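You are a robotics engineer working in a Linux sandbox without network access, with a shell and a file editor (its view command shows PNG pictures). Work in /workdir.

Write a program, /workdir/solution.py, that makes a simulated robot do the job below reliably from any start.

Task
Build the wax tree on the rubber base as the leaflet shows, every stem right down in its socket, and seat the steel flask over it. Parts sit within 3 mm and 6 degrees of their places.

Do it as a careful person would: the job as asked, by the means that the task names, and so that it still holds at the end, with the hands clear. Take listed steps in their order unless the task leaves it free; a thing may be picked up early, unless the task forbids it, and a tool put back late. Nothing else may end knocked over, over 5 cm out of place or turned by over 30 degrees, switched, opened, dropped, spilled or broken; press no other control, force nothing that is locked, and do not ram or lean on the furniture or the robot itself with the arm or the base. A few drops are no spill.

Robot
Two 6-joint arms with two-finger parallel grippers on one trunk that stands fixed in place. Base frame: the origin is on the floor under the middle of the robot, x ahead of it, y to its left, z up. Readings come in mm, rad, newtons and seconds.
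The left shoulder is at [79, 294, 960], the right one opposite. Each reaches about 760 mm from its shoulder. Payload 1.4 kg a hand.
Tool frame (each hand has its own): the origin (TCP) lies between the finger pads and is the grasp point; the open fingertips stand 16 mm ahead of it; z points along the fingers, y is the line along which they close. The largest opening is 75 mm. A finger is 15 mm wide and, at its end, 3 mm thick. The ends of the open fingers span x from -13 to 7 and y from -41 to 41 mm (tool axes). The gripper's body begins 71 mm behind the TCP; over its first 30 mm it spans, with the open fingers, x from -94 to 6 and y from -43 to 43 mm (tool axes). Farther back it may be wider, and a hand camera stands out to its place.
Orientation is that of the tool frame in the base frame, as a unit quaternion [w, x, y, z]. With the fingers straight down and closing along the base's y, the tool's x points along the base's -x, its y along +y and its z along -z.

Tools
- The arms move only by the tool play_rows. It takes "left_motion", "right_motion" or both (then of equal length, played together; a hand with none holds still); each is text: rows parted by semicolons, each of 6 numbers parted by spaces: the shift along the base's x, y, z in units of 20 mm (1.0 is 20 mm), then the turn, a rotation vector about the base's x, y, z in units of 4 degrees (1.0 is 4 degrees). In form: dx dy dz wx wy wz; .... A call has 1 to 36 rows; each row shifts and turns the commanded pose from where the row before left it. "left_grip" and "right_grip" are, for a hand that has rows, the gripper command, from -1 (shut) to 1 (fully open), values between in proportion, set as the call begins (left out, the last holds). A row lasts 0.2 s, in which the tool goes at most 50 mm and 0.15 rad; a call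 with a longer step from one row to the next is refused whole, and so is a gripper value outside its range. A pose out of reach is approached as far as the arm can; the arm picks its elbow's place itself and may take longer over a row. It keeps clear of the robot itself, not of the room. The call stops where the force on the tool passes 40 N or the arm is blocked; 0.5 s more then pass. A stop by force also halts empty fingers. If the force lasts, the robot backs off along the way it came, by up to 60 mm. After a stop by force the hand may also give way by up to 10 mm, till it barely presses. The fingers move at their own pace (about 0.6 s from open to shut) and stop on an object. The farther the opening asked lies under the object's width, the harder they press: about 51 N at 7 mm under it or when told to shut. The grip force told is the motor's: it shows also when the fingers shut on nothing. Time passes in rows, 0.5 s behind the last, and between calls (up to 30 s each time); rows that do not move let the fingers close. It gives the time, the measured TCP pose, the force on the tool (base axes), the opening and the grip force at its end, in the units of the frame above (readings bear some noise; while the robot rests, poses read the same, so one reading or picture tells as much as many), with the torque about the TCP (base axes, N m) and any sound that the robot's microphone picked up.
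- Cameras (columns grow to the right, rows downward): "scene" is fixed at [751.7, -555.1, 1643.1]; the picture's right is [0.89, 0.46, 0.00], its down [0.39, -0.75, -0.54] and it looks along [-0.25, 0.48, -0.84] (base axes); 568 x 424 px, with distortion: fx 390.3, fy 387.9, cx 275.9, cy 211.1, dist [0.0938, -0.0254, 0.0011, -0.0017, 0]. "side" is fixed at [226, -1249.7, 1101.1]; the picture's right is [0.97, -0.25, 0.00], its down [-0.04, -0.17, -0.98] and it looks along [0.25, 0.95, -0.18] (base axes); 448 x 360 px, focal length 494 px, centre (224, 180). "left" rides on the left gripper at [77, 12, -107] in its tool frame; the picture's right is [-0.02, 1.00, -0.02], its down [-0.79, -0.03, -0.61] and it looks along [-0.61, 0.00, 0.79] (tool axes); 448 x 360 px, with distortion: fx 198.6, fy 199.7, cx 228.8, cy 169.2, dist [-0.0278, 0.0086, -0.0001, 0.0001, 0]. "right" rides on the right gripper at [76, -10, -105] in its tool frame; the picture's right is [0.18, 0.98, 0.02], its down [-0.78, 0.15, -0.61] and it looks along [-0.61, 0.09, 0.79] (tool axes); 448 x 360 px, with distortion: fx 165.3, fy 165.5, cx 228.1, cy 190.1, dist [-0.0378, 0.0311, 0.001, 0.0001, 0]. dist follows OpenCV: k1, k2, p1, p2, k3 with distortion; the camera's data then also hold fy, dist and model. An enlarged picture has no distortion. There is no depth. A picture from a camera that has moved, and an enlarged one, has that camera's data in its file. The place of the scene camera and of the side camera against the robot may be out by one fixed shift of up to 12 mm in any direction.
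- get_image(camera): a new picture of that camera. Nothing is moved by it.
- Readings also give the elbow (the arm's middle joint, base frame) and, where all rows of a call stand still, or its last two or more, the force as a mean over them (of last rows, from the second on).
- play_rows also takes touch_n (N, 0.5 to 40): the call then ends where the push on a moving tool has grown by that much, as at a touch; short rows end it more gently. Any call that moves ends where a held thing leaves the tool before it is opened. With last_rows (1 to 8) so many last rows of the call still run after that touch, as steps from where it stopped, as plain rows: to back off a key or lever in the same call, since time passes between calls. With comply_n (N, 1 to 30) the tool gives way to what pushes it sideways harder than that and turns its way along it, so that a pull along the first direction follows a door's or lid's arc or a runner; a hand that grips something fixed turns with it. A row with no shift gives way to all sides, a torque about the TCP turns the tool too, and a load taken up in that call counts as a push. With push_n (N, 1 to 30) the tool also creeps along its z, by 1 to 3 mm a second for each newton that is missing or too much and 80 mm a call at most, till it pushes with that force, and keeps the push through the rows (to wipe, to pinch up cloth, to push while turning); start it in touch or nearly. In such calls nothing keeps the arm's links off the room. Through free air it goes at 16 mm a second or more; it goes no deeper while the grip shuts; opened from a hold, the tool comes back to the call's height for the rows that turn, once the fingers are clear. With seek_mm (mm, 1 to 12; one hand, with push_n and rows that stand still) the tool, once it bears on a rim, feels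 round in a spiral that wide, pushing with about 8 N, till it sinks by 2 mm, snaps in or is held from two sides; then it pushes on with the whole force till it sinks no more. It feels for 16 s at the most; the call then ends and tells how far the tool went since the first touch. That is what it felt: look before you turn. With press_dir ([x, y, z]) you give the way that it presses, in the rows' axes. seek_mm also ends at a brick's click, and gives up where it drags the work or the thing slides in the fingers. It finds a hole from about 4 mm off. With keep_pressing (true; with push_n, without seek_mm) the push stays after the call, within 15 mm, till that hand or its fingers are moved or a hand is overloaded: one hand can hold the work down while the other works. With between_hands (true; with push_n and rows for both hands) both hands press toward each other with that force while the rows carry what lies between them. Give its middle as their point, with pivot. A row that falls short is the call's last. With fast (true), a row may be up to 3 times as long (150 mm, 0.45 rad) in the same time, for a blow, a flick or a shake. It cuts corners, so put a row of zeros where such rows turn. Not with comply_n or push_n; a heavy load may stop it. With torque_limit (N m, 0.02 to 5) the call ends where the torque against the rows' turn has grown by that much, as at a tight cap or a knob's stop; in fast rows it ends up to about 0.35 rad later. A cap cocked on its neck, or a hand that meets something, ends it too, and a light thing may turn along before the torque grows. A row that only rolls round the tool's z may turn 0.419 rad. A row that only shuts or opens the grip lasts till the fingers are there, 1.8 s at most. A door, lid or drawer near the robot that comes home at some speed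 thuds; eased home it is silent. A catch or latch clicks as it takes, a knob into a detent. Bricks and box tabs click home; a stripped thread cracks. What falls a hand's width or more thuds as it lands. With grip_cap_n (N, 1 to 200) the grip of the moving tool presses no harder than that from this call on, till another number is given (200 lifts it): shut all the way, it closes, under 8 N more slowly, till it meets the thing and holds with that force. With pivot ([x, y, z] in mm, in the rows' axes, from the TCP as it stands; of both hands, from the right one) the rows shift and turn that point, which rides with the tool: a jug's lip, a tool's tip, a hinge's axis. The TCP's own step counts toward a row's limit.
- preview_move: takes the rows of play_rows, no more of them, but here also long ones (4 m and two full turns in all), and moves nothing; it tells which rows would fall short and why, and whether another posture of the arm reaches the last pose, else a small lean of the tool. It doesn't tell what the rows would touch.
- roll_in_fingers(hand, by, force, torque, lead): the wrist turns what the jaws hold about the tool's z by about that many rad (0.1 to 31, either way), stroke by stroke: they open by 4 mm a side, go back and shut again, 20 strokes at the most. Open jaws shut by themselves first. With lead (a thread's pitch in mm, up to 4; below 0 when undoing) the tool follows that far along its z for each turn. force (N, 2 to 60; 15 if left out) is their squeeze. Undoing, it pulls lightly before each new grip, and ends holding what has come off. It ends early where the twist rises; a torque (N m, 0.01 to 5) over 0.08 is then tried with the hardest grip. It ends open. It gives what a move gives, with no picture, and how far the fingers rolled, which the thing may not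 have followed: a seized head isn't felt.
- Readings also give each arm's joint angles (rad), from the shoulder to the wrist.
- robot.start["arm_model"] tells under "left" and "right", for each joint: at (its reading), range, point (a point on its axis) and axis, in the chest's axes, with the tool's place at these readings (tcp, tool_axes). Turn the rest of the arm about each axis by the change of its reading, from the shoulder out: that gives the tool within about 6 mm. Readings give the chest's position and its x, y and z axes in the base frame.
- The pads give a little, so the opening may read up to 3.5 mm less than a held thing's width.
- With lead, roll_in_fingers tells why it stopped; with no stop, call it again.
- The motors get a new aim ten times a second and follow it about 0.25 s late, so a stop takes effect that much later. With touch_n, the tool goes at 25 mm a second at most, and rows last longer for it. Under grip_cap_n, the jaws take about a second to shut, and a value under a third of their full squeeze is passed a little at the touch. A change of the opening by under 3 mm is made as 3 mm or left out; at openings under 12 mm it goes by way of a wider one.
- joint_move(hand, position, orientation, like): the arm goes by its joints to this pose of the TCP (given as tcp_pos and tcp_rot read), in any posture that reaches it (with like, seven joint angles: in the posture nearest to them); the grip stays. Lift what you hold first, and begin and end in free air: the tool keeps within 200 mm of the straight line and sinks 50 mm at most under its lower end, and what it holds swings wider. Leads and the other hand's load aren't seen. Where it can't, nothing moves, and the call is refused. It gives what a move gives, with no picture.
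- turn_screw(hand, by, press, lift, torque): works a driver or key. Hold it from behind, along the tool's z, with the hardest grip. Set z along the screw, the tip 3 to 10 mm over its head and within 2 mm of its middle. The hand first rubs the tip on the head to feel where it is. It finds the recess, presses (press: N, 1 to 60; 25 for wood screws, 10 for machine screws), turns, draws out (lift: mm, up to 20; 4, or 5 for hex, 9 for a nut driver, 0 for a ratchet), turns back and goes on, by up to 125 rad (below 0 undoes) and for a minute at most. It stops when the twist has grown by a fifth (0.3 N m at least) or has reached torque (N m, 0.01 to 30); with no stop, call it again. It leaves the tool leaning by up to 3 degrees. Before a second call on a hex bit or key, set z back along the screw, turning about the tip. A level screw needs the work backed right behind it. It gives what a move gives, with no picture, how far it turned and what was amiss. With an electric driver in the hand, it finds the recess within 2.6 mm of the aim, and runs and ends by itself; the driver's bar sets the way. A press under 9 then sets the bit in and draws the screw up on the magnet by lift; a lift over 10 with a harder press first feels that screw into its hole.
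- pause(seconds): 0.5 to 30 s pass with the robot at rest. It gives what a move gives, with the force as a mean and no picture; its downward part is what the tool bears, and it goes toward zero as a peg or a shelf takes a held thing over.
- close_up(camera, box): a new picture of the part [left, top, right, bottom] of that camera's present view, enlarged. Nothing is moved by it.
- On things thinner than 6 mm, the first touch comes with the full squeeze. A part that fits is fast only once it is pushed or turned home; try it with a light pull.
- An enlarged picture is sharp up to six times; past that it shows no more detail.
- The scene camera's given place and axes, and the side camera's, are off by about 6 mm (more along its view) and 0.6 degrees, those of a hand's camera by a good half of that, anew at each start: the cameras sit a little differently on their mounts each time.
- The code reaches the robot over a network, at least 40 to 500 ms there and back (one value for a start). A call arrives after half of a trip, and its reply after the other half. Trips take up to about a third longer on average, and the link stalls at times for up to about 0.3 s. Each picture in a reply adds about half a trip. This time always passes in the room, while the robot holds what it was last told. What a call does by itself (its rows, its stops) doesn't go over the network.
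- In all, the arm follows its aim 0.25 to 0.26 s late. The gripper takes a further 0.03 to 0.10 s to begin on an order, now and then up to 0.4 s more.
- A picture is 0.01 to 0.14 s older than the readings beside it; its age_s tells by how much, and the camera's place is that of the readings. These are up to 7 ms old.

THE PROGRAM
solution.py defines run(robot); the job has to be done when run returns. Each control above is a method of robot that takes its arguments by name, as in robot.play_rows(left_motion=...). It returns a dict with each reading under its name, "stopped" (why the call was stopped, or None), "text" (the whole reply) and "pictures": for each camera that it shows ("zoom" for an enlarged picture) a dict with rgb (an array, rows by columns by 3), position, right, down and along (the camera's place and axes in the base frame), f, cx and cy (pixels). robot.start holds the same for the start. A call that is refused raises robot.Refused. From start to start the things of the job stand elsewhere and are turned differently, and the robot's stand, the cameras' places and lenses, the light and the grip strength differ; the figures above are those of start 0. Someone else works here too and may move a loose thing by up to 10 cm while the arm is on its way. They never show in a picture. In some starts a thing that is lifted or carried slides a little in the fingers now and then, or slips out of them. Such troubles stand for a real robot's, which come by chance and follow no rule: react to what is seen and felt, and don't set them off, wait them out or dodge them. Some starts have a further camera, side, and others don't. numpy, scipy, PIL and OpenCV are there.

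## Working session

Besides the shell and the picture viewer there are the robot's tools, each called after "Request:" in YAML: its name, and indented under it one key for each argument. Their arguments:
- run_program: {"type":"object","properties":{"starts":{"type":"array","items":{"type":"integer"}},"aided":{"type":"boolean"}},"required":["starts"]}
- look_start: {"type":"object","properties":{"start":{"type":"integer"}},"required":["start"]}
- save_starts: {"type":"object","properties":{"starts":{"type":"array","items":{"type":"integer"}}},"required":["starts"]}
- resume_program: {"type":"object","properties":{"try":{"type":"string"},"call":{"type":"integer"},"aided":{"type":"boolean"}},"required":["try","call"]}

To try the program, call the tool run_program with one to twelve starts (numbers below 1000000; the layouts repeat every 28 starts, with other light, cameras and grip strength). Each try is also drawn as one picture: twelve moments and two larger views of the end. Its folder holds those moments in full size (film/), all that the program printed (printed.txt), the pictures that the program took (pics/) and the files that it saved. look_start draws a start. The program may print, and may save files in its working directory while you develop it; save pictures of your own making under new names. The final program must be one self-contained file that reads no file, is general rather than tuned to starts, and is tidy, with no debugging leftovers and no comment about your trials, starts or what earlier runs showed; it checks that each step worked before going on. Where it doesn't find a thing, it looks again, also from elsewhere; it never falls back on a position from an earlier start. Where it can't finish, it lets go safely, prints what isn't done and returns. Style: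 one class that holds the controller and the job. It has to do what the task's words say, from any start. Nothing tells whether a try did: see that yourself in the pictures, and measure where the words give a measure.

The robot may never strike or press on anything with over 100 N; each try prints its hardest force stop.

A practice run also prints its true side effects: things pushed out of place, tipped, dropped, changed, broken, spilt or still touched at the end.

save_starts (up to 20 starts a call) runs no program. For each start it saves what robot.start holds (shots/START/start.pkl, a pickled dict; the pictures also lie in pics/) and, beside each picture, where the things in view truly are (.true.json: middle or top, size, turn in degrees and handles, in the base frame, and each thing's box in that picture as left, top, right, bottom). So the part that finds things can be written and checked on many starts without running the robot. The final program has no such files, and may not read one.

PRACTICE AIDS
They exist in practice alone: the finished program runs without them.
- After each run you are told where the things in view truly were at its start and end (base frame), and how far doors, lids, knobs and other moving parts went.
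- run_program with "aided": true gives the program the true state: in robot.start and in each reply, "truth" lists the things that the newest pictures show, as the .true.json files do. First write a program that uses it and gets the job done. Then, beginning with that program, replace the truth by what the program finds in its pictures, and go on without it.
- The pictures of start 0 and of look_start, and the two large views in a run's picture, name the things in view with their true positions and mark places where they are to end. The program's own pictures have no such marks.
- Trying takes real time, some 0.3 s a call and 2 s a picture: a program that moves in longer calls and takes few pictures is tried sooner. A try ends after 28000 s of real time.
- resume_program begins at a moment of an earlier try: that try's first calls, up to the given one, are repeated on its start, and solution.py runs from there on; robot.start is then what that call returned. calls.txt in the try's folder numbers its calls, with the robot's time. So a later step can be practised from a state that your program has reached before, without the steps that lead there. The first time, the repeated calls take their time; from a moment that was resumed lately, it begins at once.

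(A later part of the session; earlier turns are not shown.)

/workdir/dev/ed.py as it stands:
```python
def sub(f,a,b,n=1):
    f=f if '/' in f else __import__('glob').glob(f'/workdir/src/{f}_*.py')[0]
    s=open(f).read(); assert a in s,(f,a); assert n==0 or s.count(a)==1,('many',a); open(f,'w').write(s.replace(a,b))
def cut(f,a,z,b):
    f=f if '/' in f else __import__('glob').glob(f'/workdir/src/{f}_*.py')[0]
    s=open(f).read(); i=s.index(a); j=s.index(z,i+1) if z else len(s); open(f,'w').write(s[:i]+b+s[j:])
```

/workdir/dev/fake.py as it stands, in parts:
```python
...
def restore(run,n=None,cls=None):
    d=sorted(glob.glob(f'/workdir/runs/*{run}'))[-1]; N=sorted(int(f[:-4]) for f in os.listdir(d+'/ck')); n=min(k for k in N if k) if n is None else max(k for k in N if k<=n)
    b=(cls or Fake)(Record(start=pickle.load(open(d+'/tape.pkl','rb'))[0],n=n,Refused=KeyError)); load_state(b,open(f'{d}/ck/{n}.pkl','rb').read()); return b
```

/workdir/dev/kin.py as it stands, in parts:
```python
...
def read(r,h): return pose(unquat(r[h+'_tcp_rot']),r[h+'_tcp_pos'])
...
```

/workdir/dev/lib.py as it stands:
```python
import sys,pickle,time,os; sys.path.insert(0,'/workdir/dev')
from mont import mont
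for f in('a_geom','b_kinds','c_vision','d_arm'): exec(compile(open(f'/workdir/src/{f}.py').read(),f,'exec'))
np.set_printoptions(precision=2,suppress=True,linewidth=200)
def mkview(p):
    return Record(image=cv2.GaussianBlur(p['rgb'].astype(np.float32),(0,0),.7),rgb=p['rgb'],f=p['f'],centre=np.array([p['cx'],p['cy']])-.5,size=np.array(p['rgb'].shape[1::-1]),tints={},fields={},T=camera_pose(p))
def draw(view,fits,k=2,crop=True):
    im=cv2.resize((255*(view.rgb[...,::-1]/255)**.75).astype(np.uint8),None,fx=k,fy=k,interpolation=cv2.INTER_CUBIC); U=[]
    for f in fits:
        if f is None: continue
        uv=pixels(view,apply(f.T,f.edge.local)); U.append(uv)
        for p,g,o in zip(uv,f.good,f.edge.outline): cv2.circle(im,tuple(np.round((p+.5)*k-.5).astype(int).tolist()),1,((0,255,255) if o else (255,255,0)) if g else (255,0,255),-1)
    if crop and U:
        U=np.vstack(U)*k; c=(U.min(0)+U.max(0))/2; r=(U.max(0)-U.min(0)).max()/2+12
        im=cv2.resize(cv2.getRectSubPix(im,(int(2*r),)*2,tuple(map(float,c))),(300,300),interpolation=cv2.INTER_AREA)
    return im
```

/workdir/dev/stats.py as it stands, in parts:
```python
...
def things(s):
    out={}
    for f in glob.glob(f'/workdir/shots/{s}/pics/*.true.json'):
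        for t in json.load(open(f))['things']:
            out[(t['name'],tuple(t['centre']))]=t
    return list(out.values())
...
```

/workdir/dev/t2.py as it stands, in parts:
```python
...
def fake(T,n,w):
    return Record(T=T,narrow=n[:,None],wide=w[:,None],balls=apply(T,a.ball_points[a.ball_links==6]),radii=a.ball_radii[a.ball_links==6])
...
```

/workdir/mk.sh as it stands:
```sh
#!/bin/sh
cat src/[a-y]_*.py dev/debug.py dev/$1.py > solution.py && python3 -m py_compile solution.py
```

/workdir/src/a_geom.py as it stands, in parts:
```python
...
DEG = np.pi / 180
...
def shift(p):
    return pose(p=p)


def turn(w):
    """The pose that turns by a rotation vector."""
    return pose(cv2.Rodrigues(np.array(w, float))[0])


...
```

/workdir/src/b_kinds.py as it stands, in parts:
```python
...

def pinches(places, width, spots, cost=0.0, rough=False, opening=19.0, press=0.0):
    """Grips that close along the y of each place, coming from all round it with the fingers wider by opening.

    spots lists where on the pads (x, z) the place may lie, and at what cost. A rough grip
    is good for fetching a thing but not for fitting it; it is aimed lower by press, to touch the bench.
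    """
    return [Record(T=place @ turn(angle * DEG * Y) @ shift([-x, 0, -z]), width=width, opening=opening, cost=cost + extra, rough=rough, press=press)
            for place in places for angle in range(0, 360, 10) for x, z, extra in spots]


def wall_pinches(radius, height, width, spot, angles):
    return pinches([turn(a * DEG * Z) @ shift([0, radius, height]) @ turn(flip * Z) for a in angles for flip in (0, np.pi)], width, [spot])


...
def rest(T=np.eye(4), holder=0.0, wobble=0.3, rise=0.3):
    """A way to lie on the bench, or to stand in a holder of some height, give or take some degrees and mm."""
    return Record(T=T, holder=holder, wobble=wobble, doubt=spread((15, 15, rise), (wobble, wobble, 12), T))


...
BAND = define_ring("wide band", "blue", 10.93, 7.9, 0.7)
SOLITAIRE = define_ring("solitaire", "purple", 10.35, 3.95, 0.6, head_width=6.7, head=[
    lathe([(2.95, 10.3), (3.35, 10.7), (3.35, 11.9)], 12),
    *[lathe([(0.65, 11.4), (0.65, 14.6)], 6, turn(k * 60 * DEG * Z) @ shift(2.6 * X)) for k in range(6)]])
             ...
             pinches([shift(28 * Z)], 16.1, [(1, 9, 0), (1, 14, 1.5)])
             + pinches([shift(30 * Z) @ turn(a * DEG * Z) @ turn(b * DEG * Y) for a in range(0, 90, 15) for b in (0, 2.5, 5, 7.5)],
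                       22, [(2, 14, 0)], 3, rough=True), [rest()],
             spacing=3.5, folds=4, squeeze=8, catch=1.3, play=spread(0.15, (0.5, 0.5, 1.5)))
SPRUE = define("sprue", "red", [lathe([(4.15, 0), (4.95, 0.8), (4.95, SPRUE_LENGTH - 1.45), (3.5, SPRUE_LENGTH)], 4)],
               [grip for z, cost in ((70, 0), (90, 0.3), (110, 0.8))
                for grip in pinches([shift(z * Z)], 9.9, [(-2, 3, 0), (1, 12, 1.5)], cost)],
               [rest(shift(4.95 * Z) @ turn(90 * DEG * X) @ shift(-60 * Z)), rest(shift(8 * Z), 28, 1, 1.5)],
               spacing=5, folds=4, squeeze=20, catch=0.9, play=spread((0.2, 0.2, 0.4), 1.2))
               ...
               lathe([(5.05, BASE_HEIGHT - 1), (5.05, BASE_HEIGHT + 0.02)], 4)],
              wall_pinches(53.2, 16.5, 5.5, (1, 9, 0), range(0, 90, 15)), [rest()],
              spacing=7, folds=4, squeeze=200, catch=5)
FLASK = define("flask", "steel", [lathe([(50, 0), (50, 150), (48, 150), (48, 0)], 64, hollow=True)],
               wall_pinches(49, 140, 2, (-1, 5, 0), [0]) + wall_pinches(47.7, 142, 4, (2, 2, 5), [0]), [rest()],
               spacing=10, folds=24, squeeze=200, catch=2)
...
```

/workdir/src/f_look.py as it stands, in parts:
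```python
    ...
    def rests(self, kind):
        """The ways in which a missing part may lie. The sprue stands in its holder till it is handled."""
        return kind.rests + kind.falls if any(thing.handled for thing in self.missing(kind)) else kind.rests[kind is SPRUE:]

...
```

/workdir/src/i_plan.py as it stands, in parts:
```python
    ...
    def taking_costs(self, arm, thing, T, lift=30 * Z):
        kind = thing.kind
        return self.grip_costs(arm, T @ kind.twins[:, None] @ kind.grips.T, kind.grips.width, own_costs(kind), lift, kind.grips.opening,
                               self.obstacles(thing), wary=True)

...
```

```bash
cd /workdir; cat dev/p2.py; cat dev/why2.py; cat dev/flasks.py; cat dev/fake.py
```

```text
exec(open('/workdir/dev/fake.py').read())
import collections
L=[]
def log(*a):
    L.append(a)
    if VERB: print(*a,flush=True)
VERB=len(sys.argv)>2
for n in sys.argv[1].split(','):
    L.clear(); b=restore(n,10**6 if n[0]=='f' else None) if '_' in n else thaw(sorted(glob.glob(f'runs/*_start{n}/state.pkl'))[-1][:-10],Fake); t=time.time()
    try: b.build(); r='ok'
    except Exception as e: r=repr(e) if isinstance(e,KeyError) else traceback.format_exc()
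    c=collections.Counter(a[0].split()[0] for a in L if a[0].isupper())
    print(n,r,dict(c),'calls',b.robot.n,'rows',getattr(b,'rows',0),'t',round(time.time()-t),*[a for a in L if a[0]=='site'][0][1:],{str(a[1]) for a in L if a[0].startswith('TROUBLE')},flush=True)
    d=f'runs/f_{n.split("start")[-1]}'; os.makedirs(d+'/ck',exist_ok=True); open(d+'/ck/1.pkl','wb').write(dump_state(b)); pickle.dump((b.robot.start,),open(d+'/tape.pkl','wb'))
exec(open('/workdir/dev/fake.py').read())
b=restore(sys.argv[1],int(sys.argv[2]))
for t in b.known():
    if not t.kind.name.startswith(sys.argv[3]) or t.seated: continue
    a=b.arms_for(t)[0]; k=t.kind; T=b.world(t); print(T[:3,3].round(),np.linalg.norm((T[:3,3]-a.foot)[:2]).round())
    tools=(T@k.twins[:,None]@k.grips.T).reshape(-1,4,4); R=lambda v:np.resize(v,len(tools)); own=R(own_costs(k))
    oroom=R(hand_distance(open_hand(k.grips.T,k.grips.width+9,k.grips.opening-9),studs(k.shape,k.shape.radius/12)).min(1))
    st=joints(a,np.array([tools,tools@shift(-STANDOFF*Z),shift(30*Z)@tools])); lw=leeway(a,st); I=np.flatnonzero((lw[0]>-.05)&(tools[:,2,2]<-.2))
    if not len(I): continue
    C=np.array([b.clearance(bulk(a,q[I],R(k.grips.width)[I],R(k.grips.width+k.grips.opening)[I]),b.obstacles(t)) for q in st])
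    for n in np.argsort(-np.minimum(C[:,0].min(0),oroom[I]))[:7]:
        i=I[n]; print(' p',round(np.arcsin(-tools[i,2,2])/DEG),st[0,i].round(2),'lw',lw[:,i].round(2),'w',R(k.grips.width)[i],'own',oroom[i].round(1),'room',C[:,0,n].round(),'dip',C[:,1,n].round())
exec(open('/workdir/dev/fake.py').read())
sys.path.insert(0,'dev'); from stats import things
out={}
for s in sorted(map(int,os.listdir('shots')))[int(sys.argv[1])::2]:
    st=pickle.load(open(f'shots/{s}/start.pkl','rb')); b=WaxTreeBuilder(Record(start=st,n=0)); P=st['pictures']['scene']
    K=np.array([[P['f'],0,P['cx']],[0,P.get('fy',P['f']),P['cy']],[0,0,1]]); K2=K.copy(); K2[1,1]=P['f']
    v=view_of(P|{'rgb':cv2.undistort(P['rgb'],K,np.array(P.get('dist',[0]*5),float),None,K2)},b.fixed_cameras[0],2)
    b.bench.T[2,3]=np.median([t['centre'][2] for t in things(s) if t['name'].startswith('wax sprue hub')])-17
    best=(0,0)
    for uv in b.spot_by_outline(v,FLASK):
        p=b.on_bench(v,uv,75)[0]; eye=b.world(v.camera); f=search_pose(v,FLASK,[inverse(eye)@shift(p-75*Z)],spread((15,15,3),.5))
        if f and f.quality>best[0]: best=(f.quality,(eye@f.T)[:3,3])
    if best[0]: print(s%28,s,int(min(np.linalg.norm((best[1]-a.foot)[:2]) for a in b.arms)),round(best[0],2),flush=True)
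    else: print(s%28,s,0,0)
# offline builder with ideal perception, from surveyed states
exec(open('/workdir/dev/lib.py').read())
import glob,traceback
def log(*a):
    if VERB: print(*a,flush=True)
VERB=0
exec(compile(''.join(open(f).read() for f in sorted(glob.glob('/workdir/src/[e-y]_*.py'))),'cls','exec'))
def thaw(d,cls=WaxTreeBuilder):
    S,W=pickle.load(open(d+'/state.pkl','rb')); st=pickle.load(open(d+'/tape.pkl','rb'))[0]
    b=cls(Record(start=st,n=0,Refused=KeyError)); b.doubt=S['doubt']
    for f,s in zip(b.frames,S['frames']):
        for k,v in s.items(): setattr(f,k,(None if v is None else b.frames[v]) if k=='parent' else f.kind.rests[1 if f.kind is SPRUE else v] if k=='rest' else v if v.ndim else v.item())
    for a in b.arms: b.refresh(a)
    b.surveyed=True
    for t in b.things: t.sure, t.witness = t.found, np.zeros(3)
    for name,rgb,f,c,T,_ in W:
        cam=Record(parent=b.bench,T=T,slot=slice(0,6),motion=np.eye(6))
        b.chart(Record(image=cv2.GaussianBlur(cv2.resize(rgb,None,fx=2,fy=2).astype(np.float32),(0,0),.7),f=f,centre=c,size=2*np.array(rgb.shape[1::-1]),camera=cam))
    return b
def mapim(b):
    im=cv2.applyColorMap((255*np.sqrt(b.clutter/360)).astype(np.uint8),cv2.COLORMAP_JET); im[b.bare>0]=140; im[b.bare>1]=210; im=cv2.resize(im,None,fx=2,fy=2,interpolation=0)
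    for t in b.known():
        i,j=cells(b.surface(t)); im[2*i,2*j]={'red':(0,0,255),'green':(0,120,0)}.get(t.kind.colour,(0,0,0))
    return im[::-1,::-1][20:,40:-40].copy()
class Fake(WaxTreeBuilder):
    reply={'left_gripper_force':0,'right_gripper_force':0}
    def play(s,arm,aims,**k):
        s.robot.n+=1; s.rows=getattr(s,'rows',0)+len(aims); arm.errors*=0; arm.trim=np.zeros(6); arm.read=np.array(arm.goal); s.refresh(arm)
        if leeway(arm,arm.goal)<-.03: log('LIMIT',arm.name,arm.goal)
        g=k.get(arm.name+'_grip')
        if g is not None: arm.width=(g+1)*37.5 if g>-1 else s.closing
    def look(s,cam,things): s.robot.n+=1; return np.ones(len(things),bool)
    def grasp(s,arm,thing,grip): s.closing=grip.width; super().grasp(arm,thing,grip)
    def check_turn(s,t): pass
    def scan(s,c): pass
    def get_bearings(s,c,n): pass
    def draw(s,t,arm,hook,pull):
        s.search=lambda k:0; super().draw(t,arm,hook,pull); del s.search; t.found=t.sure=True; t.T=shift(pull)@t.T
    def read_hole(s,c): return True
    def find_in_hand(s,a): return True
    def checkpoint(s):
        if s.failures>2: raise KeyError('gave up')
    def note_arrival(s,*a): pass
    def note_fit(s,*a): pass
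    def slide(s,arm,T,pace=4): super().slide(arm,T,pace)
_d=open('/workdir/dev/debug.py').read(); exec(_d[_d.index('import io, zlib'):_d.index('LOG = open')])
def restore(run,n=None,cls=None):
    d=sorted(glob.glob(f'/workdir/runs/*{run}'))[-1]; N=sorted(int(f[:-4]) for f in os.listdir(d+'/ck')); n=min(k for k in N if k) if n is None else max(k for k in N if k<=n)
    b=(cls or Fake)(Record(start=pickle.load(open(d+'/tape.pkl','rb'))[0],n=n,Refused=KeyError)); load_state(b,open(f'{d}/ck/{n}.pkl','rb').read()); return b
```

```bash
cd /workdir; export OMP_NUM_THREADS=1 OPENBLAS_NUM_THREADS=1; (python3 dev/p2.py 0,1,3,6,10,12 > /tmp/a.txt 2>&1 & python3 dev/p2.py 14,17,18,21,24,25 > /tmp/b.txt 2>&1; wait); cat /tmp/a.txt /tmp/b.txt
```

```text
0 ok {'PICK': 19, 'SET': 2, 'INSERT': 17, 'PASS': 4} calls 694 rows 4526 t 41 [618. -43.] 97 24 set()
1 ok {'PICK': 18, 'SET': 1, 'INSERT': 17, 'PASS': 4, 'END': 2} calls 673 rows 4313 t 47 [413. -63.] 29 18 set()
3 ok {'PICK': 18, 'INSERT': 17, 'PASS': 4, 'SET': 1, 'END': 2} calls 673 rows 4298 t 45 [405.  30.] 22 18 set()
6 ok {'PICK': 19, 'SET': 2, 'INSERT': 17, 'PASS': 4} calls 697 rows 4575 t 46 [497.  40.] 56 20 set()
10 ok {'PICK': 21, 'SET': 4, 'INSERT': 17, 'PASS': 4, 'END': 2} calls 743 rows 4784 t 54 [425.  43.] 29 20 set()
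12 KeyError('gave up') {'PICK': 6, 'SET': 2, 'INSERT': 4, 'PASS': 2, 'INSPECT': 5, 'DRAW': 1, 'TROUBLE': 3} calls 245 rows 1602 t 24 [ 498. -100.] 42 28 {'no hand can take the signet ring'}
14 ok {'PICK': 18, 'SET': 1, 'INSERT': 17, 'PASS': 4} calls 667 rows 4461 t 41 [412.  10.] 26 18 set()
17 KeyError('gave up') {'PICK': 14, 'SET': 3, 'INSERT': 10, 'PASS': 4, 'INSPECT': 4, 'DRAW': 1, 'END': 1, 'TROUBLE': 3, 'ASIDE': 1, 'SEARCH': 1} calls 531 rows 3909 t 41 [ 595. -151.] 130 20 {'a wide band was missing', 'no hand can take the wide band'}
18 ok {'PICK': 19, 'SET': 2, 'INSERT': 17, 'PASS': 4, 'INSPECT': 1, 'DRAW': 1} calls 713 rows 4974 t 48 [497. -93.] 45 19 set()
21 ok {'PICK': 18, 'SET': 1, 'INSERT': 17, 'PASS': 4, 'END': 2} calls 674 rows 4415 t 46 [477.  59.] 35 19 set()
24 KeyError('gave up') {'PICK': 6, 'SET': 2, 'INSERT': 4, 'PASS': 2, 'INSPECT': 4, 'TROUBLE': 3} calls 228 rows 1569 t 24 [691.  13.] 172 31 {'no hand can take the signet ring'}
25 KeyError('gave up') {'PICK': 13, 'SET': 2, 'INSERT': 11, 'PASS': 4, 'INSPECT': 4, 'TROUBLE': 3} calls 499 rows 3489 t 38 [587. -82.] 98 19 {'no hand can take the hub'}
```

```bash
cd /workdir; export OMP_NUM_THREADS=1 OPENBLAS_NUM_THREADS=1; (python3 dev/p2.py 17 v > /tmp/a.txt 2>&1 & python3 dev/p2.py 24 v > /tmp/b.txt 2>&1; wait); grep -v "dock\|in hand\|closed" /tmp/a.txt | tail -28 | cut -c1-160; echo; grep -v "dock\|in hand\|closed" /tmp/b.txt | tail -14 | cut -c1-160; python3 dev/why2.py f_17 1 wide;  python3 dev/why2.py f_24 1 signet
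```

```text
costs [   5.    4. 1000.    5.] [ 5.  4.  5. 40.]
PICK wide band [522.  73. 770.] left 7.9 [-0.3  0.  -0.9 10.  -0.  11. ] pitch 70
  direct 2.3 passing inf
INSERT wide band left [0.41 0.41 0.82]
costs [   5.    4. 1000.] [ 4.  5. 40.]
PICK wide band [523. 118. 770.] left 7.9 [-0.2 -0.  -1.   0.  -0.  15. ] pitch 80
  direct 1.7 passing inf
INSERT wide band left [-0.41  0.41  0.82]
costs [   5. 1000.] [ 5. 40.]
PICK wide band [563. 118. 771.] left 7.9 [-0.3  0.  -0.9  4.  -0.  18. ] pitch 70
  direct 2.3 passing inf
INSERT wide band left [-0.41 -0.41  0.82]
costs [1000.] [1000.]
  END -48.1 77.3 77.3 -48.1
INSPECT wide band
costs [1000.] [1000.]
INSPECT wide band
TROUBLE [501] no hand can take the wide band
costs [1000.] [1000.]
INSPECT wide band
TROUBLE [503] no hand can take the wide band
costs [50.] [50.]
PICK wide band [575. 161. 770.] left 7.9 [-0.3  0.  -0.9 10.  -0.  11. ] pitch 70
  direct inf passing inf
ASIDE wide band 1.016616830918284
SEARCH wide band
TROUBLE [531] a wide band was missing
17 KeyError('gave up') {'PICK': 14, 'SET': 3, 'INSERT': 10, 'PASS': 4, 'INSPECT': 4, 'DRAW': 1, 'END': 1, 'TROUBLE': 3, 'ASIDE': 1, 'SEARCH': 1} calls 531 rows 

  direct 1.5 passing inf
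INSERT signet ring right [ 0.29 -0.5   0.82]
costs [1000. 1000.] [1000. 1000.]
INSPECT signet ring
costs [1000. 1000.] [1000. 1000.]
INSPECT signet ring
TROUBLE [224] no hand can take the signet ring
costs [1000. 1000.] [1000. 1000.]
INSPECT signet ring
TROUBLE [226] no hand can take the signet ring
costs [1000. 1000.] [1000. 1000.]
INSPECT signet ring
TROUBLE [228] no hand can take the signet ring
24 KeyError('gave up') {'PICK': 6, 'SET': 2, 'INSERT': 4, 'PASS': 2, 'INSPECT': 4, 'TROUBLE': 3} calls 228 rows 1569 t 26 [691.  13.] 172 31 {'no hand can take 
[622. 264. 750.] 563.0
 p 56 [-0.12 -0.35  0.58  1.03  0.51 -1.02] lw [0.43 0.49 0.38] w 3.0 own 3.8 room [ 4. 28. 30.] dip [191. 168. 191.]
 p 44 [-0.11 -0.68  1.36  0.14  0.31 -0.42] lw [0.98 0.96 0.98] w 4.449999999999999 own 2.4 room [ 6. 30. 29.] dip [191. 153. 191.]
 p 56 [-0.16 -0.25  0.34  1.33  0.57 -1.3 ] lw [0.19 0.17 0.1 ] w 4.449999999999999 own 2.2 room [ 4. 31. 33.] dip [178. 175. 177.]
 p 54 [-0.08 -0.62  1.14  0.45  0.22 -0.44] lw [0.99 1.06 0.97] w 4.449999999999999 own 2.2 room [ 5. 33. 35.] dip [191. 191. 191.]
 p 74 [-0.03 -0.23  0.28  1.24  0.04 -0.43] lw [0.13 0.25 0.  ] w 4.449999999999999 own 1.9 room [ 3. 37. 33.] dip [250. 191. 220.]
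 p 75 [-0.04 -0.15  0.12  1.37  0.12 -0.69] lw [-0.03  0.12 -0.17] w 4.449999999999999 own 1.9 room [ 4. 38. 34.] dip [249. 191. 220.]
 p 56 [-0.16 -0.37  0.59  1.01  0.5  -1.01] lw [0.44 0.51 0.4 ] w 4.449999999999999 own 2.1 room [ 2. 31. 31.] dip [172. 167. 170.]
[503. 298. 750.] 443.0
 p 76 [ 0.05 -0.71  1.21  1.17  0.22 -1.97] lw [0.08 0.07 0.08] w 3.0 own 4.6 room [ 5. 39. 35.] dip [191. 191. 191.]
 p 66 [-0.02 -0.62  1.07  1.33  0.37 -2.07] lw [-0.01 -0.04 -0.01] w 3.0 own 4.6 room [ 5. 37. 35.] dip [191. 191. 191.]
 p 86 [ 0.12 -0.76  1.32  1.03  0.06 -1.89] lw [0.17 0.16 0.17] w 3.0 own 4.6 room [ 5. 40. 35.] dip [191. 191. 191.]
 p 86 [ 0.11 -0.75  1.32  1.03  0.06 -1.9 ] lw [0.16 0.15 0.16] w 3.0 own 4.6 room [ 4. 39. 34.] dip [191. 191. 191.]
 p 84 [ 0.18 -0.77  1.4   0.92 -0.11 -1.83] lw [0.23 0.24 0.23] w 3.0 own 4.6 room [ 4. 39. 34.] dip [191. 191. 191.]
 p 84 [ 0.19 -0.78  1.41  0.92 -0.11 -1.82] lw [0.24 0.25 0.24] w 3.0 own 4.6 room [ 4. 39. 34.] dip [191. 191. 191.]
 p 66 [-0.03 -0.69  1.19  1.17  0.4  -1.86] lw [0.2  0.17 0.2 ] w 3.0 own 4.0 room [ 5. 37. 35.] dip [191. 191. 191.]
```

```bash
cd /workdir; export OMP_NUM_THREADS=1 OPENBLAS_NUM_THREADS=1; cat > /tmp/e6.py <<'E'
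exec(open('/workdir/dev/ed.py').read())
sub('b','''def pinches(places, width, spots, cost=0.0, rough=False, opening=19.0, press=0.0):''','''def pinches(places, width, spots, cost=0.0, rough=False, opening=19.0, press=0.0, step=10.0):''')
sub('b','''for place in places for angle in range(0, 360, 10) for x, z, extra in spots]''','''for place in places for angle in np.arange(0, 360, step) for x, z, extra in spots]''')
sub('b','''def wall_pinches(radius, height, width, spot, angles):
    return pinches([turn(a * DEG * Z) @ shift([0, radius, height]) @ turn(flip * Z) for a in angles for flip in (0, np.pi)], width, [spot])
''','''def wall(radius, height, angles=(0,)):
    """Places on a round wall, facing in and out."""
    return [turn(angle * DEG * Z) @ shift([0, radius, height]) @ turn(flip * Z) for angle in angles for flip in (0, np.pi)]
''')
sub('b','''wall_pinches(53.2, 16.5, 5.5, (1, 9, 0), range(0, 90, 15))''','''pinches(wall(53.2, 16.5, range(0, 90, 15)), 5.5, [(1, 9, 0)])''')
sub('b','''wall_pinches(49, 140, 2, (-1, 5, 0), [0]) + wall_pinches(47.7, 142, 4, (2, 2, 5), [0]), [rest()],''','''pinches(wall(49, 140), 2, [(-1, 5, 0)]) + pinches(wall(47.7, 142), 4, [(2, 2, 5)]) + pinches(wall(47, 148), 6, [(1.5, -2, 12)], step=4), [rest()],''')
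sub('b','''pinches([shift(30 * Z) @ turn(a * DEG * Z) @ turn(b * DEG * Y) for a in range(0, 90, 15) for b in (0, 2.5, 5, 7.5)],
                       22, [(2, 14, 0)], 3, rough=True)''','''pinches([shift(30.5 * Z) @ turn(a * DEG * Z) for a in range(0, 90, 15)], 22, [(2, 14, 0)], 3, rough=True, step=1.5)''')
E
python3 /tmp/e6.py; cat > dev/far.py <<'E'
exec(open('/workdir/dev/fake.py').read())
b=restore('033_start22',200); b.clutter=b.clutter*0; a=b.arms[1]
for t in (b.things[1],b.things[3],b.things[2],b.things[7],b.things[8],b.things[0]):
  for o in b.things: o.found=o is t
  out=[]
  for D in range(660,810,10):
    n=0; cs=[]
    for yaw in (0,20,40,60,80):
        T=b.bench.T@shift(np.r_[a.foot[:2]+D*np.array([np.cos(.1),np.sin(.1)]),0])@turn(yaw*DEG*Z)@t.kind.rests[t.kind in (SPRUE,BAND,SOLITAIRE)].T
        c=b.taking_costs(a,t,T); cs.append(c.min())
    out.append(f'{D}:{np.isfinite(cs).sum()}')
    if not np.isfinite(cs).any(): break
  print(t.kind.name,len(t.kind.grips.T),*out)
E
python3 dev/far.py; python3 dev/why2.py 033_start22 200 flask; python3 dev/why2.py f_25 1 hub
```

```text
flask 324 660:5 670:5 680:5 690:5 700:5 710:5 720:5 730:5 740:5 750:0
hub 1512 660:5 670:5 680:5 690:5 700:5 710:5 720:5 730:5 740:0
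sprue 216 660:5 670:5 680:5 690:5 700:5 710:5 720:5 730:5 740:5 750:3 760:3 770:3 780:1 790:0
wide band 2304 660:3 670:3 680:3 690:3 700:3 710:3 720:3 730:3 740:1 750:0
solitaire 2235 660:3 670:3 680:3 690:3 700:3 710:3 720:3 730:1 740:1 750:0
base 432 660:5 670:5 680:5 690:5 700:5 710:0
[ 779. -195.  743.] 726.0
 p 26 [ 0.19 -0.26  0.22  0.49  0.1  -0.05] lw [ 0.07  0.55 -0.17] w 6 own 4.5 room [29. 31. 34.] dip [0. 0. 0.]
 p 26 [ 0.13 -0.29  0.27  0.51  0.38 -0.2 ] lw [ 0.12  0.53 -0.16] w 6 own 4.5 room [66. 77. 69.] dip [0. 0. 0.]
 p 26 [ 0.09 -0.23  0.16  0.52 -0.05  0.03] lw [ 0.01  0.54 -0.18] w 6 own 4.5 room [83. 78. 85.] dip [0. 0. 0.]
 p 26 [ 0.15 -0.29  0.29  0.49 -0.34  0.17] lw [ 0.14  0.55 -0.15] w 6 own 4.5 room [43. 31. 47.] dip [0. 0. 0.]
 p 22 [ 0.06 -0.24  0.2   0.54  0.69 -0.34] lw [ 0.05  0.45 -0.17] w 6 own 3.9 room [ 90. 103. 120.] dip [0. 0. 0.]
 p 22 [ 0.09 -0.35  0.45  0.28 -0.05  0.02] lw [0.3  0.68 0.22] w 6 own 3.9 room [83. 78. 84.] dip [0. 0. 0.]
 p 22 [ 0.13 -0.37  0.5   0.29  0.4  -0.17] lw [0.35 0.67 0.26] w 6 own 3.9 room [65. 76. 67.] dip [0. 0. 0.]
[736. -38. 749.] 725.0
 p 31 [ 0.35 -0.1   0.23  0.42  0.09 -0.06] lw [0.08 0.57 0.07] w 22.0 own 4.1 room [ 4. 22. 34.] dip [0. 0. 0.]
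 p 31 [ 0.41 -0.05  0.14  0.47 -0.18  0.11] lw [-0.01  0.54 -0.03] w 22.0 own 4.5 room [ 4. 22. 34.] dip [0. 0. 0.]
 p 30 [ 0.35 -0.14  0.35  0.32  0.09 -0.05] lw [0.2  0.62 0.19] w 22.0 own 4.1 room [-1. 17. 29.] dip [0. 0. 0.]
 p 30 [ 0.41 -0.12  0.29  0.36 -0.19  0.11] lw [0.14 0.59 0.14] w 22.0 own 4.5 room [-1. 17. 29.] dip [0. 0. 0.]
 p 29 [ 0.29 -0.04  0.14  0.44  0.37 -0.22] lw [-0.01  0.53 -0.01] w 22.0 own 4.5 room [-5. 12. 25.] dip [2. 0. 0.]
 p 28 [ 0.35 -0.17  0.43  0.24  0.09 -0.05] lw [0.28 0.67 0.28] w 22.0 own 4.1 room [-5. 12. 25.] dip [2. 0. 0.]
 p 28 [ 0.41 -0.15  0.39  0.27 -0.19  0.1 ] lw [0.24 0.64 0.24] w 22.0 own 4.5 room [-5. 12. 25.] dip [2. 0. 0.]
```

```bash
cd /workdir; ./mk.sh x6; rm -rf src_034; cp -r src src_034; export OMP_NUM_THREADS=1 OPENBLAS_NUM_THREADS=1; timeout 500 python3 dev/replay.py 033_start18 0 | tail -3; grep -v "^    " runs/r033_s18r/log.txt | tail
```

```text
Traceback (most recent call last):
  File "/workdir/dev/replay.py", line 21, in <module>
    for n in (N if sys.argv[2]=='all' else [max(k for k in N if k<=int(x)) for x in sys.argv[2].split(',')]):
                                            ~~~^^^^^^^^^^^^^^^^^^^^^^^^^^^
ValueError: max() iterable argument is empty
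```

Request:
run_program:
  starts: [43,46]

```text
start 43: the program ran to its end; ended at 2139 s after 1259 calls; force stops 0; side effects: none; picture: runs/034_start43/film.png
truly, at the start (base frame, mm): rubber sprue base middle [514.0, -202.0, 755.0], turned -107.0 degrees; square wax sprue middle [372.0, -321.0, 813.0], turned -75.0 degrees; wax sprue hub middle [247.0, -97.0, 761.0], turned -18.0 degrees; signet ring pattern middle [243.0, -9.0, 748.0], turned 153.0 degrees; signet ring pattern middle [405.0, -135.0, 748.0], turned 95.0 degrees; signet ring pattern middle [579.0, 158.0, 748.0], turned 172.0 degrees; signet ring pattern middle [336.0, 100.0, 748.0], turned 161.0 degrees; wax sprue hub middle [333.0, -152.0, 761.0], turned -49.0 degrees; wide band pattern middle [478.0, 128.0, 769.0], turned -6.0 degrees; wide band pattern middle [511.0, -10.0, 769.0], turned -127.0 degrees; wide band pattern middle [523.0, 77.0, 769.0], turned 130.0 degrees; wide band pattern middle [459.0, -3.0, 769.0], turned 62.0 degrees; wax sprue hub middle [450.0, -311.0, 761.0], turned -48.0 degrees; solitaire pattern middle [530.0, 121.0, 769.0], turned -168.0 degrees; solitaire pattern middle [466.0, 41.0, 769.0], turned -15.0 degrees; solitaire pattern middle [517.0, 34.0, 769.0], turned 97.0 degrees
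truly, at the end (base frame, mm): rubber sprue base middle [329.0, -51.0, 755.0], turned -137.0 degrees; square wax sprue middle [329.0, -51.0, 811.0], turned -47.0 degrees; wax sprue hub middle [329.0, -51.0, 851.0], turned -46.0 degrees; signet ring pattern middle [346.0, -36.0, 788.0], turned 43.0 degrees; signet ring pattern middle [345.0, -68.0, 788.0], turned -47.0 degrees; signet ring pattern middle [313.0, -67.0, 788.0], turned 43.0 degrees; signet ring pattern middle [313.0, -35.0, 788.0], turned 133.0 degrees; wax sprue hub middle [329.0, -51.0, 783.0], turned 43.0 degrees; wide band pattern middle [345.0, -36.0, 821.0], turned 43.0 degrees; wide band pattern middle [314.0, -35.0, 821.0], turned -47.0 degrees; wide band pattern middle [313.0, -66.0, 821.0], turned 43.0 degrees; wide band pattern middle [344.0, -67.0, 821.0], turned -46.0 degrees; wax sprue hub middle [329.0, -51.0, 817.0], turned 43.0 degrees; solitaire pattern middle [313.0, -66.0, 855.0], turned 44.0 degrees; solitaire pattern middle [344.0, -67.0, 855.0], turned -46.0 degrees; solitaire pattern middle [345.0, -36.0, 855.0], turned -136.0 degrees
The tree is built and the flask is seated.
seated 17 calls 1259 time 2727 wait 2426

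start 46: the program ran to its end; ended at 1208 s after 1006 calls; force stops 1, the hardest at 40 N; side effects: none; picture: runs/034_start46/film.png
truly, at the start (base frame, mm): rubber sprue base middle [499.0, -88.0, 741.0], turned 155.0 degrees; square wax sprue middle [614.0, -119.0, 798.0], turned 118.0 degrees; wax sprue hub middle [390.0, -207.0, 747.0], turned 123.0 degrees; signet ring pattern middle [564.0, 246.0, 734.0], turned 151.0 degrees; signet ring pattern middle [690.0, 43.0, 734.0], turned 145.0 degrees; signet ring pattern middle [514.0, -186.0, 734.0], turned -24.0 degrees; signet ring pattern middle [633.0, -18.0, 734.0], turned 139.0 degrees; wax sprue hub middle [644.0, -222.0, 747.0], turned -16.0 degrees; wide band pattern middle [541.0, 161.0, 755.0], turned -99.0 degrees; wide band pattern middle [522.0, 121.0, 755.0], turned -81.0 degrees; wide band pattern middle [504.0, 81.0, 755.0], turned -18.0 degrees; wide band pattern middle [457.0, 103.0, 755.0], turned 161.0 degrees; wax sprue hub middle [508.0, -282.0, 747.0], turned 167.0 degrees; solitaire pattern middle [559.0, 201.0, 755.0], turned 50.0 degrees; solitaire pattern middle [511.0, 223.0, 755.0], turned 177.0 degrees; solitaire pattern middle [493.0, 183.0, 755.0], turned -99.0 degrees
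truly, at the end (base frame, mm): rubber sprue base middle [398.0, 10.0, 741.0], turned 134.0 degrees; square wax sprue middle [398.0, 10.0, 796.0], turned 134.0 degrees; wax sprue hub middle [390.0, -207.0, 747.0], turned 123.0 degrees; signet ring pattern middle [415.0, 25.0, 774.0], turned -136.0 degrees; signet ring pattern middle [658.0, 61.0, 739.0], turned 64.0 degrees; signet ring pattern middle [382.0, 26.0, 774.0], turned 134.0 degrees; signet ring pattern middle [382.0, -6.0, 774.0], turned 44.0 degrees; wax sprue hub middle [398.0, 10.0, 769.0], turned 44.0 degrees; wide band pattern middle [540.0, 160.0, 755.0], turned -99.0 degrees; wide band pattern middle [521.0, 120.0, 755.0], turned -82.0 degrees; wide band pattern middle [503.0, 80.0, 755.0], turned -18.0 degrees; wide band pattern middle [456.0, 101.0, 755.0], turned 161.0 degrees; wax sprue hub middle [508.0, -282.0, 747.0], turned 167.0 degrees; solitaire pattern middle [558.0, 199.0, 755.0], turned 50.0 degrees; solitaire pattern middle [511.0, 221.0, 755.0], turned 176.0 degrees; solitaire pattern middle [492.0, 182.0, 755.0], turned -99.0 degrees
Not done (the signet ring is not where it was). Not in place: flask, hub, hub, wide band, solitaire, wide band, solitaire, signet ring, wide band, solitaire, wide band, solitaire.
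KeyError: 'gave up'
seated 5 calls 1006 time 1291 wait 1141
```

```bash
cd /workdir; cat lg.sh; grep -v "^    " runs/034_start43/log.txt | grep "TROUBLE\|MISTAKE\|tree\|SEARCH\|INSPECT\|ASIDE\|!!\|missing\|site" | cut -c1-170; echo; grep -v "^    " runs/034_start46/log.txt | grep "^[A-Z\[]\|missing\|drawn" | cut -c1-200
```

```text
#!/bin/sh
# lg.sh RUN [from to] : log without measurement lines (or with, in a call range)
d=$(ls -d runs/*$1 | tail -1)
if [ -z "$2" ]; then grep -v '^    ' $d/log.txt; else awk -v a=$2 -v b=$3 'match($0,/\[[0-9]+\]/){n=substr($0,RSTART+1,RLENGTH-2)+0} n>=a&&n<=b' $d/log.txt; fi | sed 's/  */ /g; s/\[ /[/g; s/\.\([] ]\)/\1/g' | cut -c1-170
missing [] unsure []
site [ 509. -200.] 66 20
TROUBLE [122] the base is not where it was
ASIDE base 1.084994946042638
SEARCH base
TROUBLE [163] the base is not to be seen
SEARCH base
site [ 299. -225.] 61 20
TROUBLE [380] the signet ring is not where it was
ASIDE signet ring 1.3567834250373458
SEARCH signet ring
TROUBLE [602] a signet ring was missing
  tree signet ring 2.0 0.0 [-0.2  0.6  0.   1.7  5.3 -0. ]
  tree signet ring 2.0 0.0 [-0.4 -0.1  0.3  0.5  5.7  0.3]
  tree signet ring 2.0 0.0 [ 0.   0.2  0.1  0.  -5.1  0.4]
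  tree signet ring 2.0 0.0 [ 0.1 -0.4  0.3 -0.7 -5.5 -0.3]
  tree wide band 2.0 0.0 [-0.2 -0.2  0.1  0.1  5.6  0.2]
  tree wide band 2.0 0.0 [-0.3 -0.5  0.1 -1.3  5.2 -0.9]
  tree wide band 2.0 0.0 [-0.3 -0.5 -0.1 -0.6 -4.3  1.1]
  tree wide band 2.0 0.0 [ 0.  -0.2  0.1 -0.4 -5.4  0.2]
  tree solitaire 2.0 0.0 [ 0.3 -0.   0.2  0.5 -5.7 -0.2]
  tree solitaire 2.0 0.0 [ 0.3  0.2  0.2 -0.6 -5.4 -0. ]
  tree solitaire 2.0 0.0 [-0.3  0.   0.3  0.6  5.4  0.1]
  tree solitaire 2.0 0.0 [ 0.3 -0.2  0.2 -1.  -5.9  0.3]

missing [] unsure []
PICK base [496. -96. 737.] right 5.5 [ -0.    0.   -1.    1.  -53.2  25.5] pitch 90
SET base [400.    -0.   727.54] right
PICK sprue [ 609. -132.  797.] right 9.9 [-0.6  0.  -0.8 43.   0.  56.6] pitch 50
INSERT sprue right [-0. -0.  1.]
TROUBLE [195] the sprue sits badly
PICK sprue [400.  -1. 794.] left 9.9 [-0.3  0.  -0.9 21.9  0.  68.8] pitch 70
INSERT sprue left [-0. -0.  1.]
PICK hub [ 637. -238.  745.] right 16.1 [-0.6  0.  -0.8 19.  -0.  30.4] pitch 50
INSERT hub right [-0.    0.01  1.  ]
PICK signet ring [631. -34. 732.] right 3.0 [-0.8 -0.   0.6 -9.3 -0.  27.6] pitch 44
PASS 4.5 100 [ 492.   45. 1036.] 10.8 [-0.2 -0.  -1.   5.  -0.  14. ]
INSERT signet ring left [-0.39 -0.42  0.82]
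PICK signet ring [ 507. -200.  732.] right 3.0 [ 0.9 -0.  -0.3 24.7 -0.   8. ] pitch 76
PASS 4.5 27 [ 472. -117. 1042.] 10.8 [-0. -0. -1. -0. -0. 15.]
INSERT signet ring left [-0.39  0.41  0.83]
PICK signet ring [570. 232. 731.] left 4.4 [ 0.7  0.5 -0.6  5.  -9.2 14.5] pitch 55
SET signet ring [ 385.   -120.    731.91] left
PICK signet ring [ 389. -120.  731.] right 3.0 [ 1.  -0.  -0.2 25.6 -0.  11.3] pitch 86
PASS 5.2 47 [ 497. -138.  920.] 10.8 [-0.2 -0.  -1.   5.  -0.  14. ]
INSERT signet ring left [0.42 0.39 0.82]
INSPECT signet ring
DRAW signet ring [690.  24. 731.] left 0.0 [ 0.9  0.2 -0.4  3.2 -1.3 17. ] pitch 38 [-65.  37.   0.]
[521] !! ["left joints allow a turn about the tool's z of: [0.349, -0.524]", 'stops so far: 1, the hardest at 40 N', 'stopped in row 3 (left hand): the force on the tool passed its limit at 40 N (the 
TROUBLE [522] the left arm was stopped: stopped in row 3 (left hand): the force on the tool passed its limit at 40 N (the readings are from after the stop); the commanded pose is now the measured one
DRAW signet ring [691.  25. 731.] left 0.0 [ 0.7  0.7 -0.2  1.6  0.5 20.6] pitch 42 [-65.  37.   0.]
TROUBLE [530] the signet ring lies otherwise than it seemed
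DRAW signet ring [688.  26. 731.] left 0.0 [ 0.9  0.3 -0.3  3.2 -1.3 17. ] pitch 37 [-65.  37.   0.]
  drawn [-0.4 -1.8 -3.6] [ 2. -2. -0.]
SEARCH signet ring
SEARCH signet ring
TROUBLE [866] a signet ring was missing
SEARCH signet ring
TROUBLE [993] a signet ring was missing
PICK signet ring [657.  43. 738.] left 3.0 [ -0.9   0.    0.5 -14.8  -0.   24.5] pitch 50
TROUBLE [1001] the signet ring is not where it was
Traceback (most recent call last):
KeyError: 'gave up'
```

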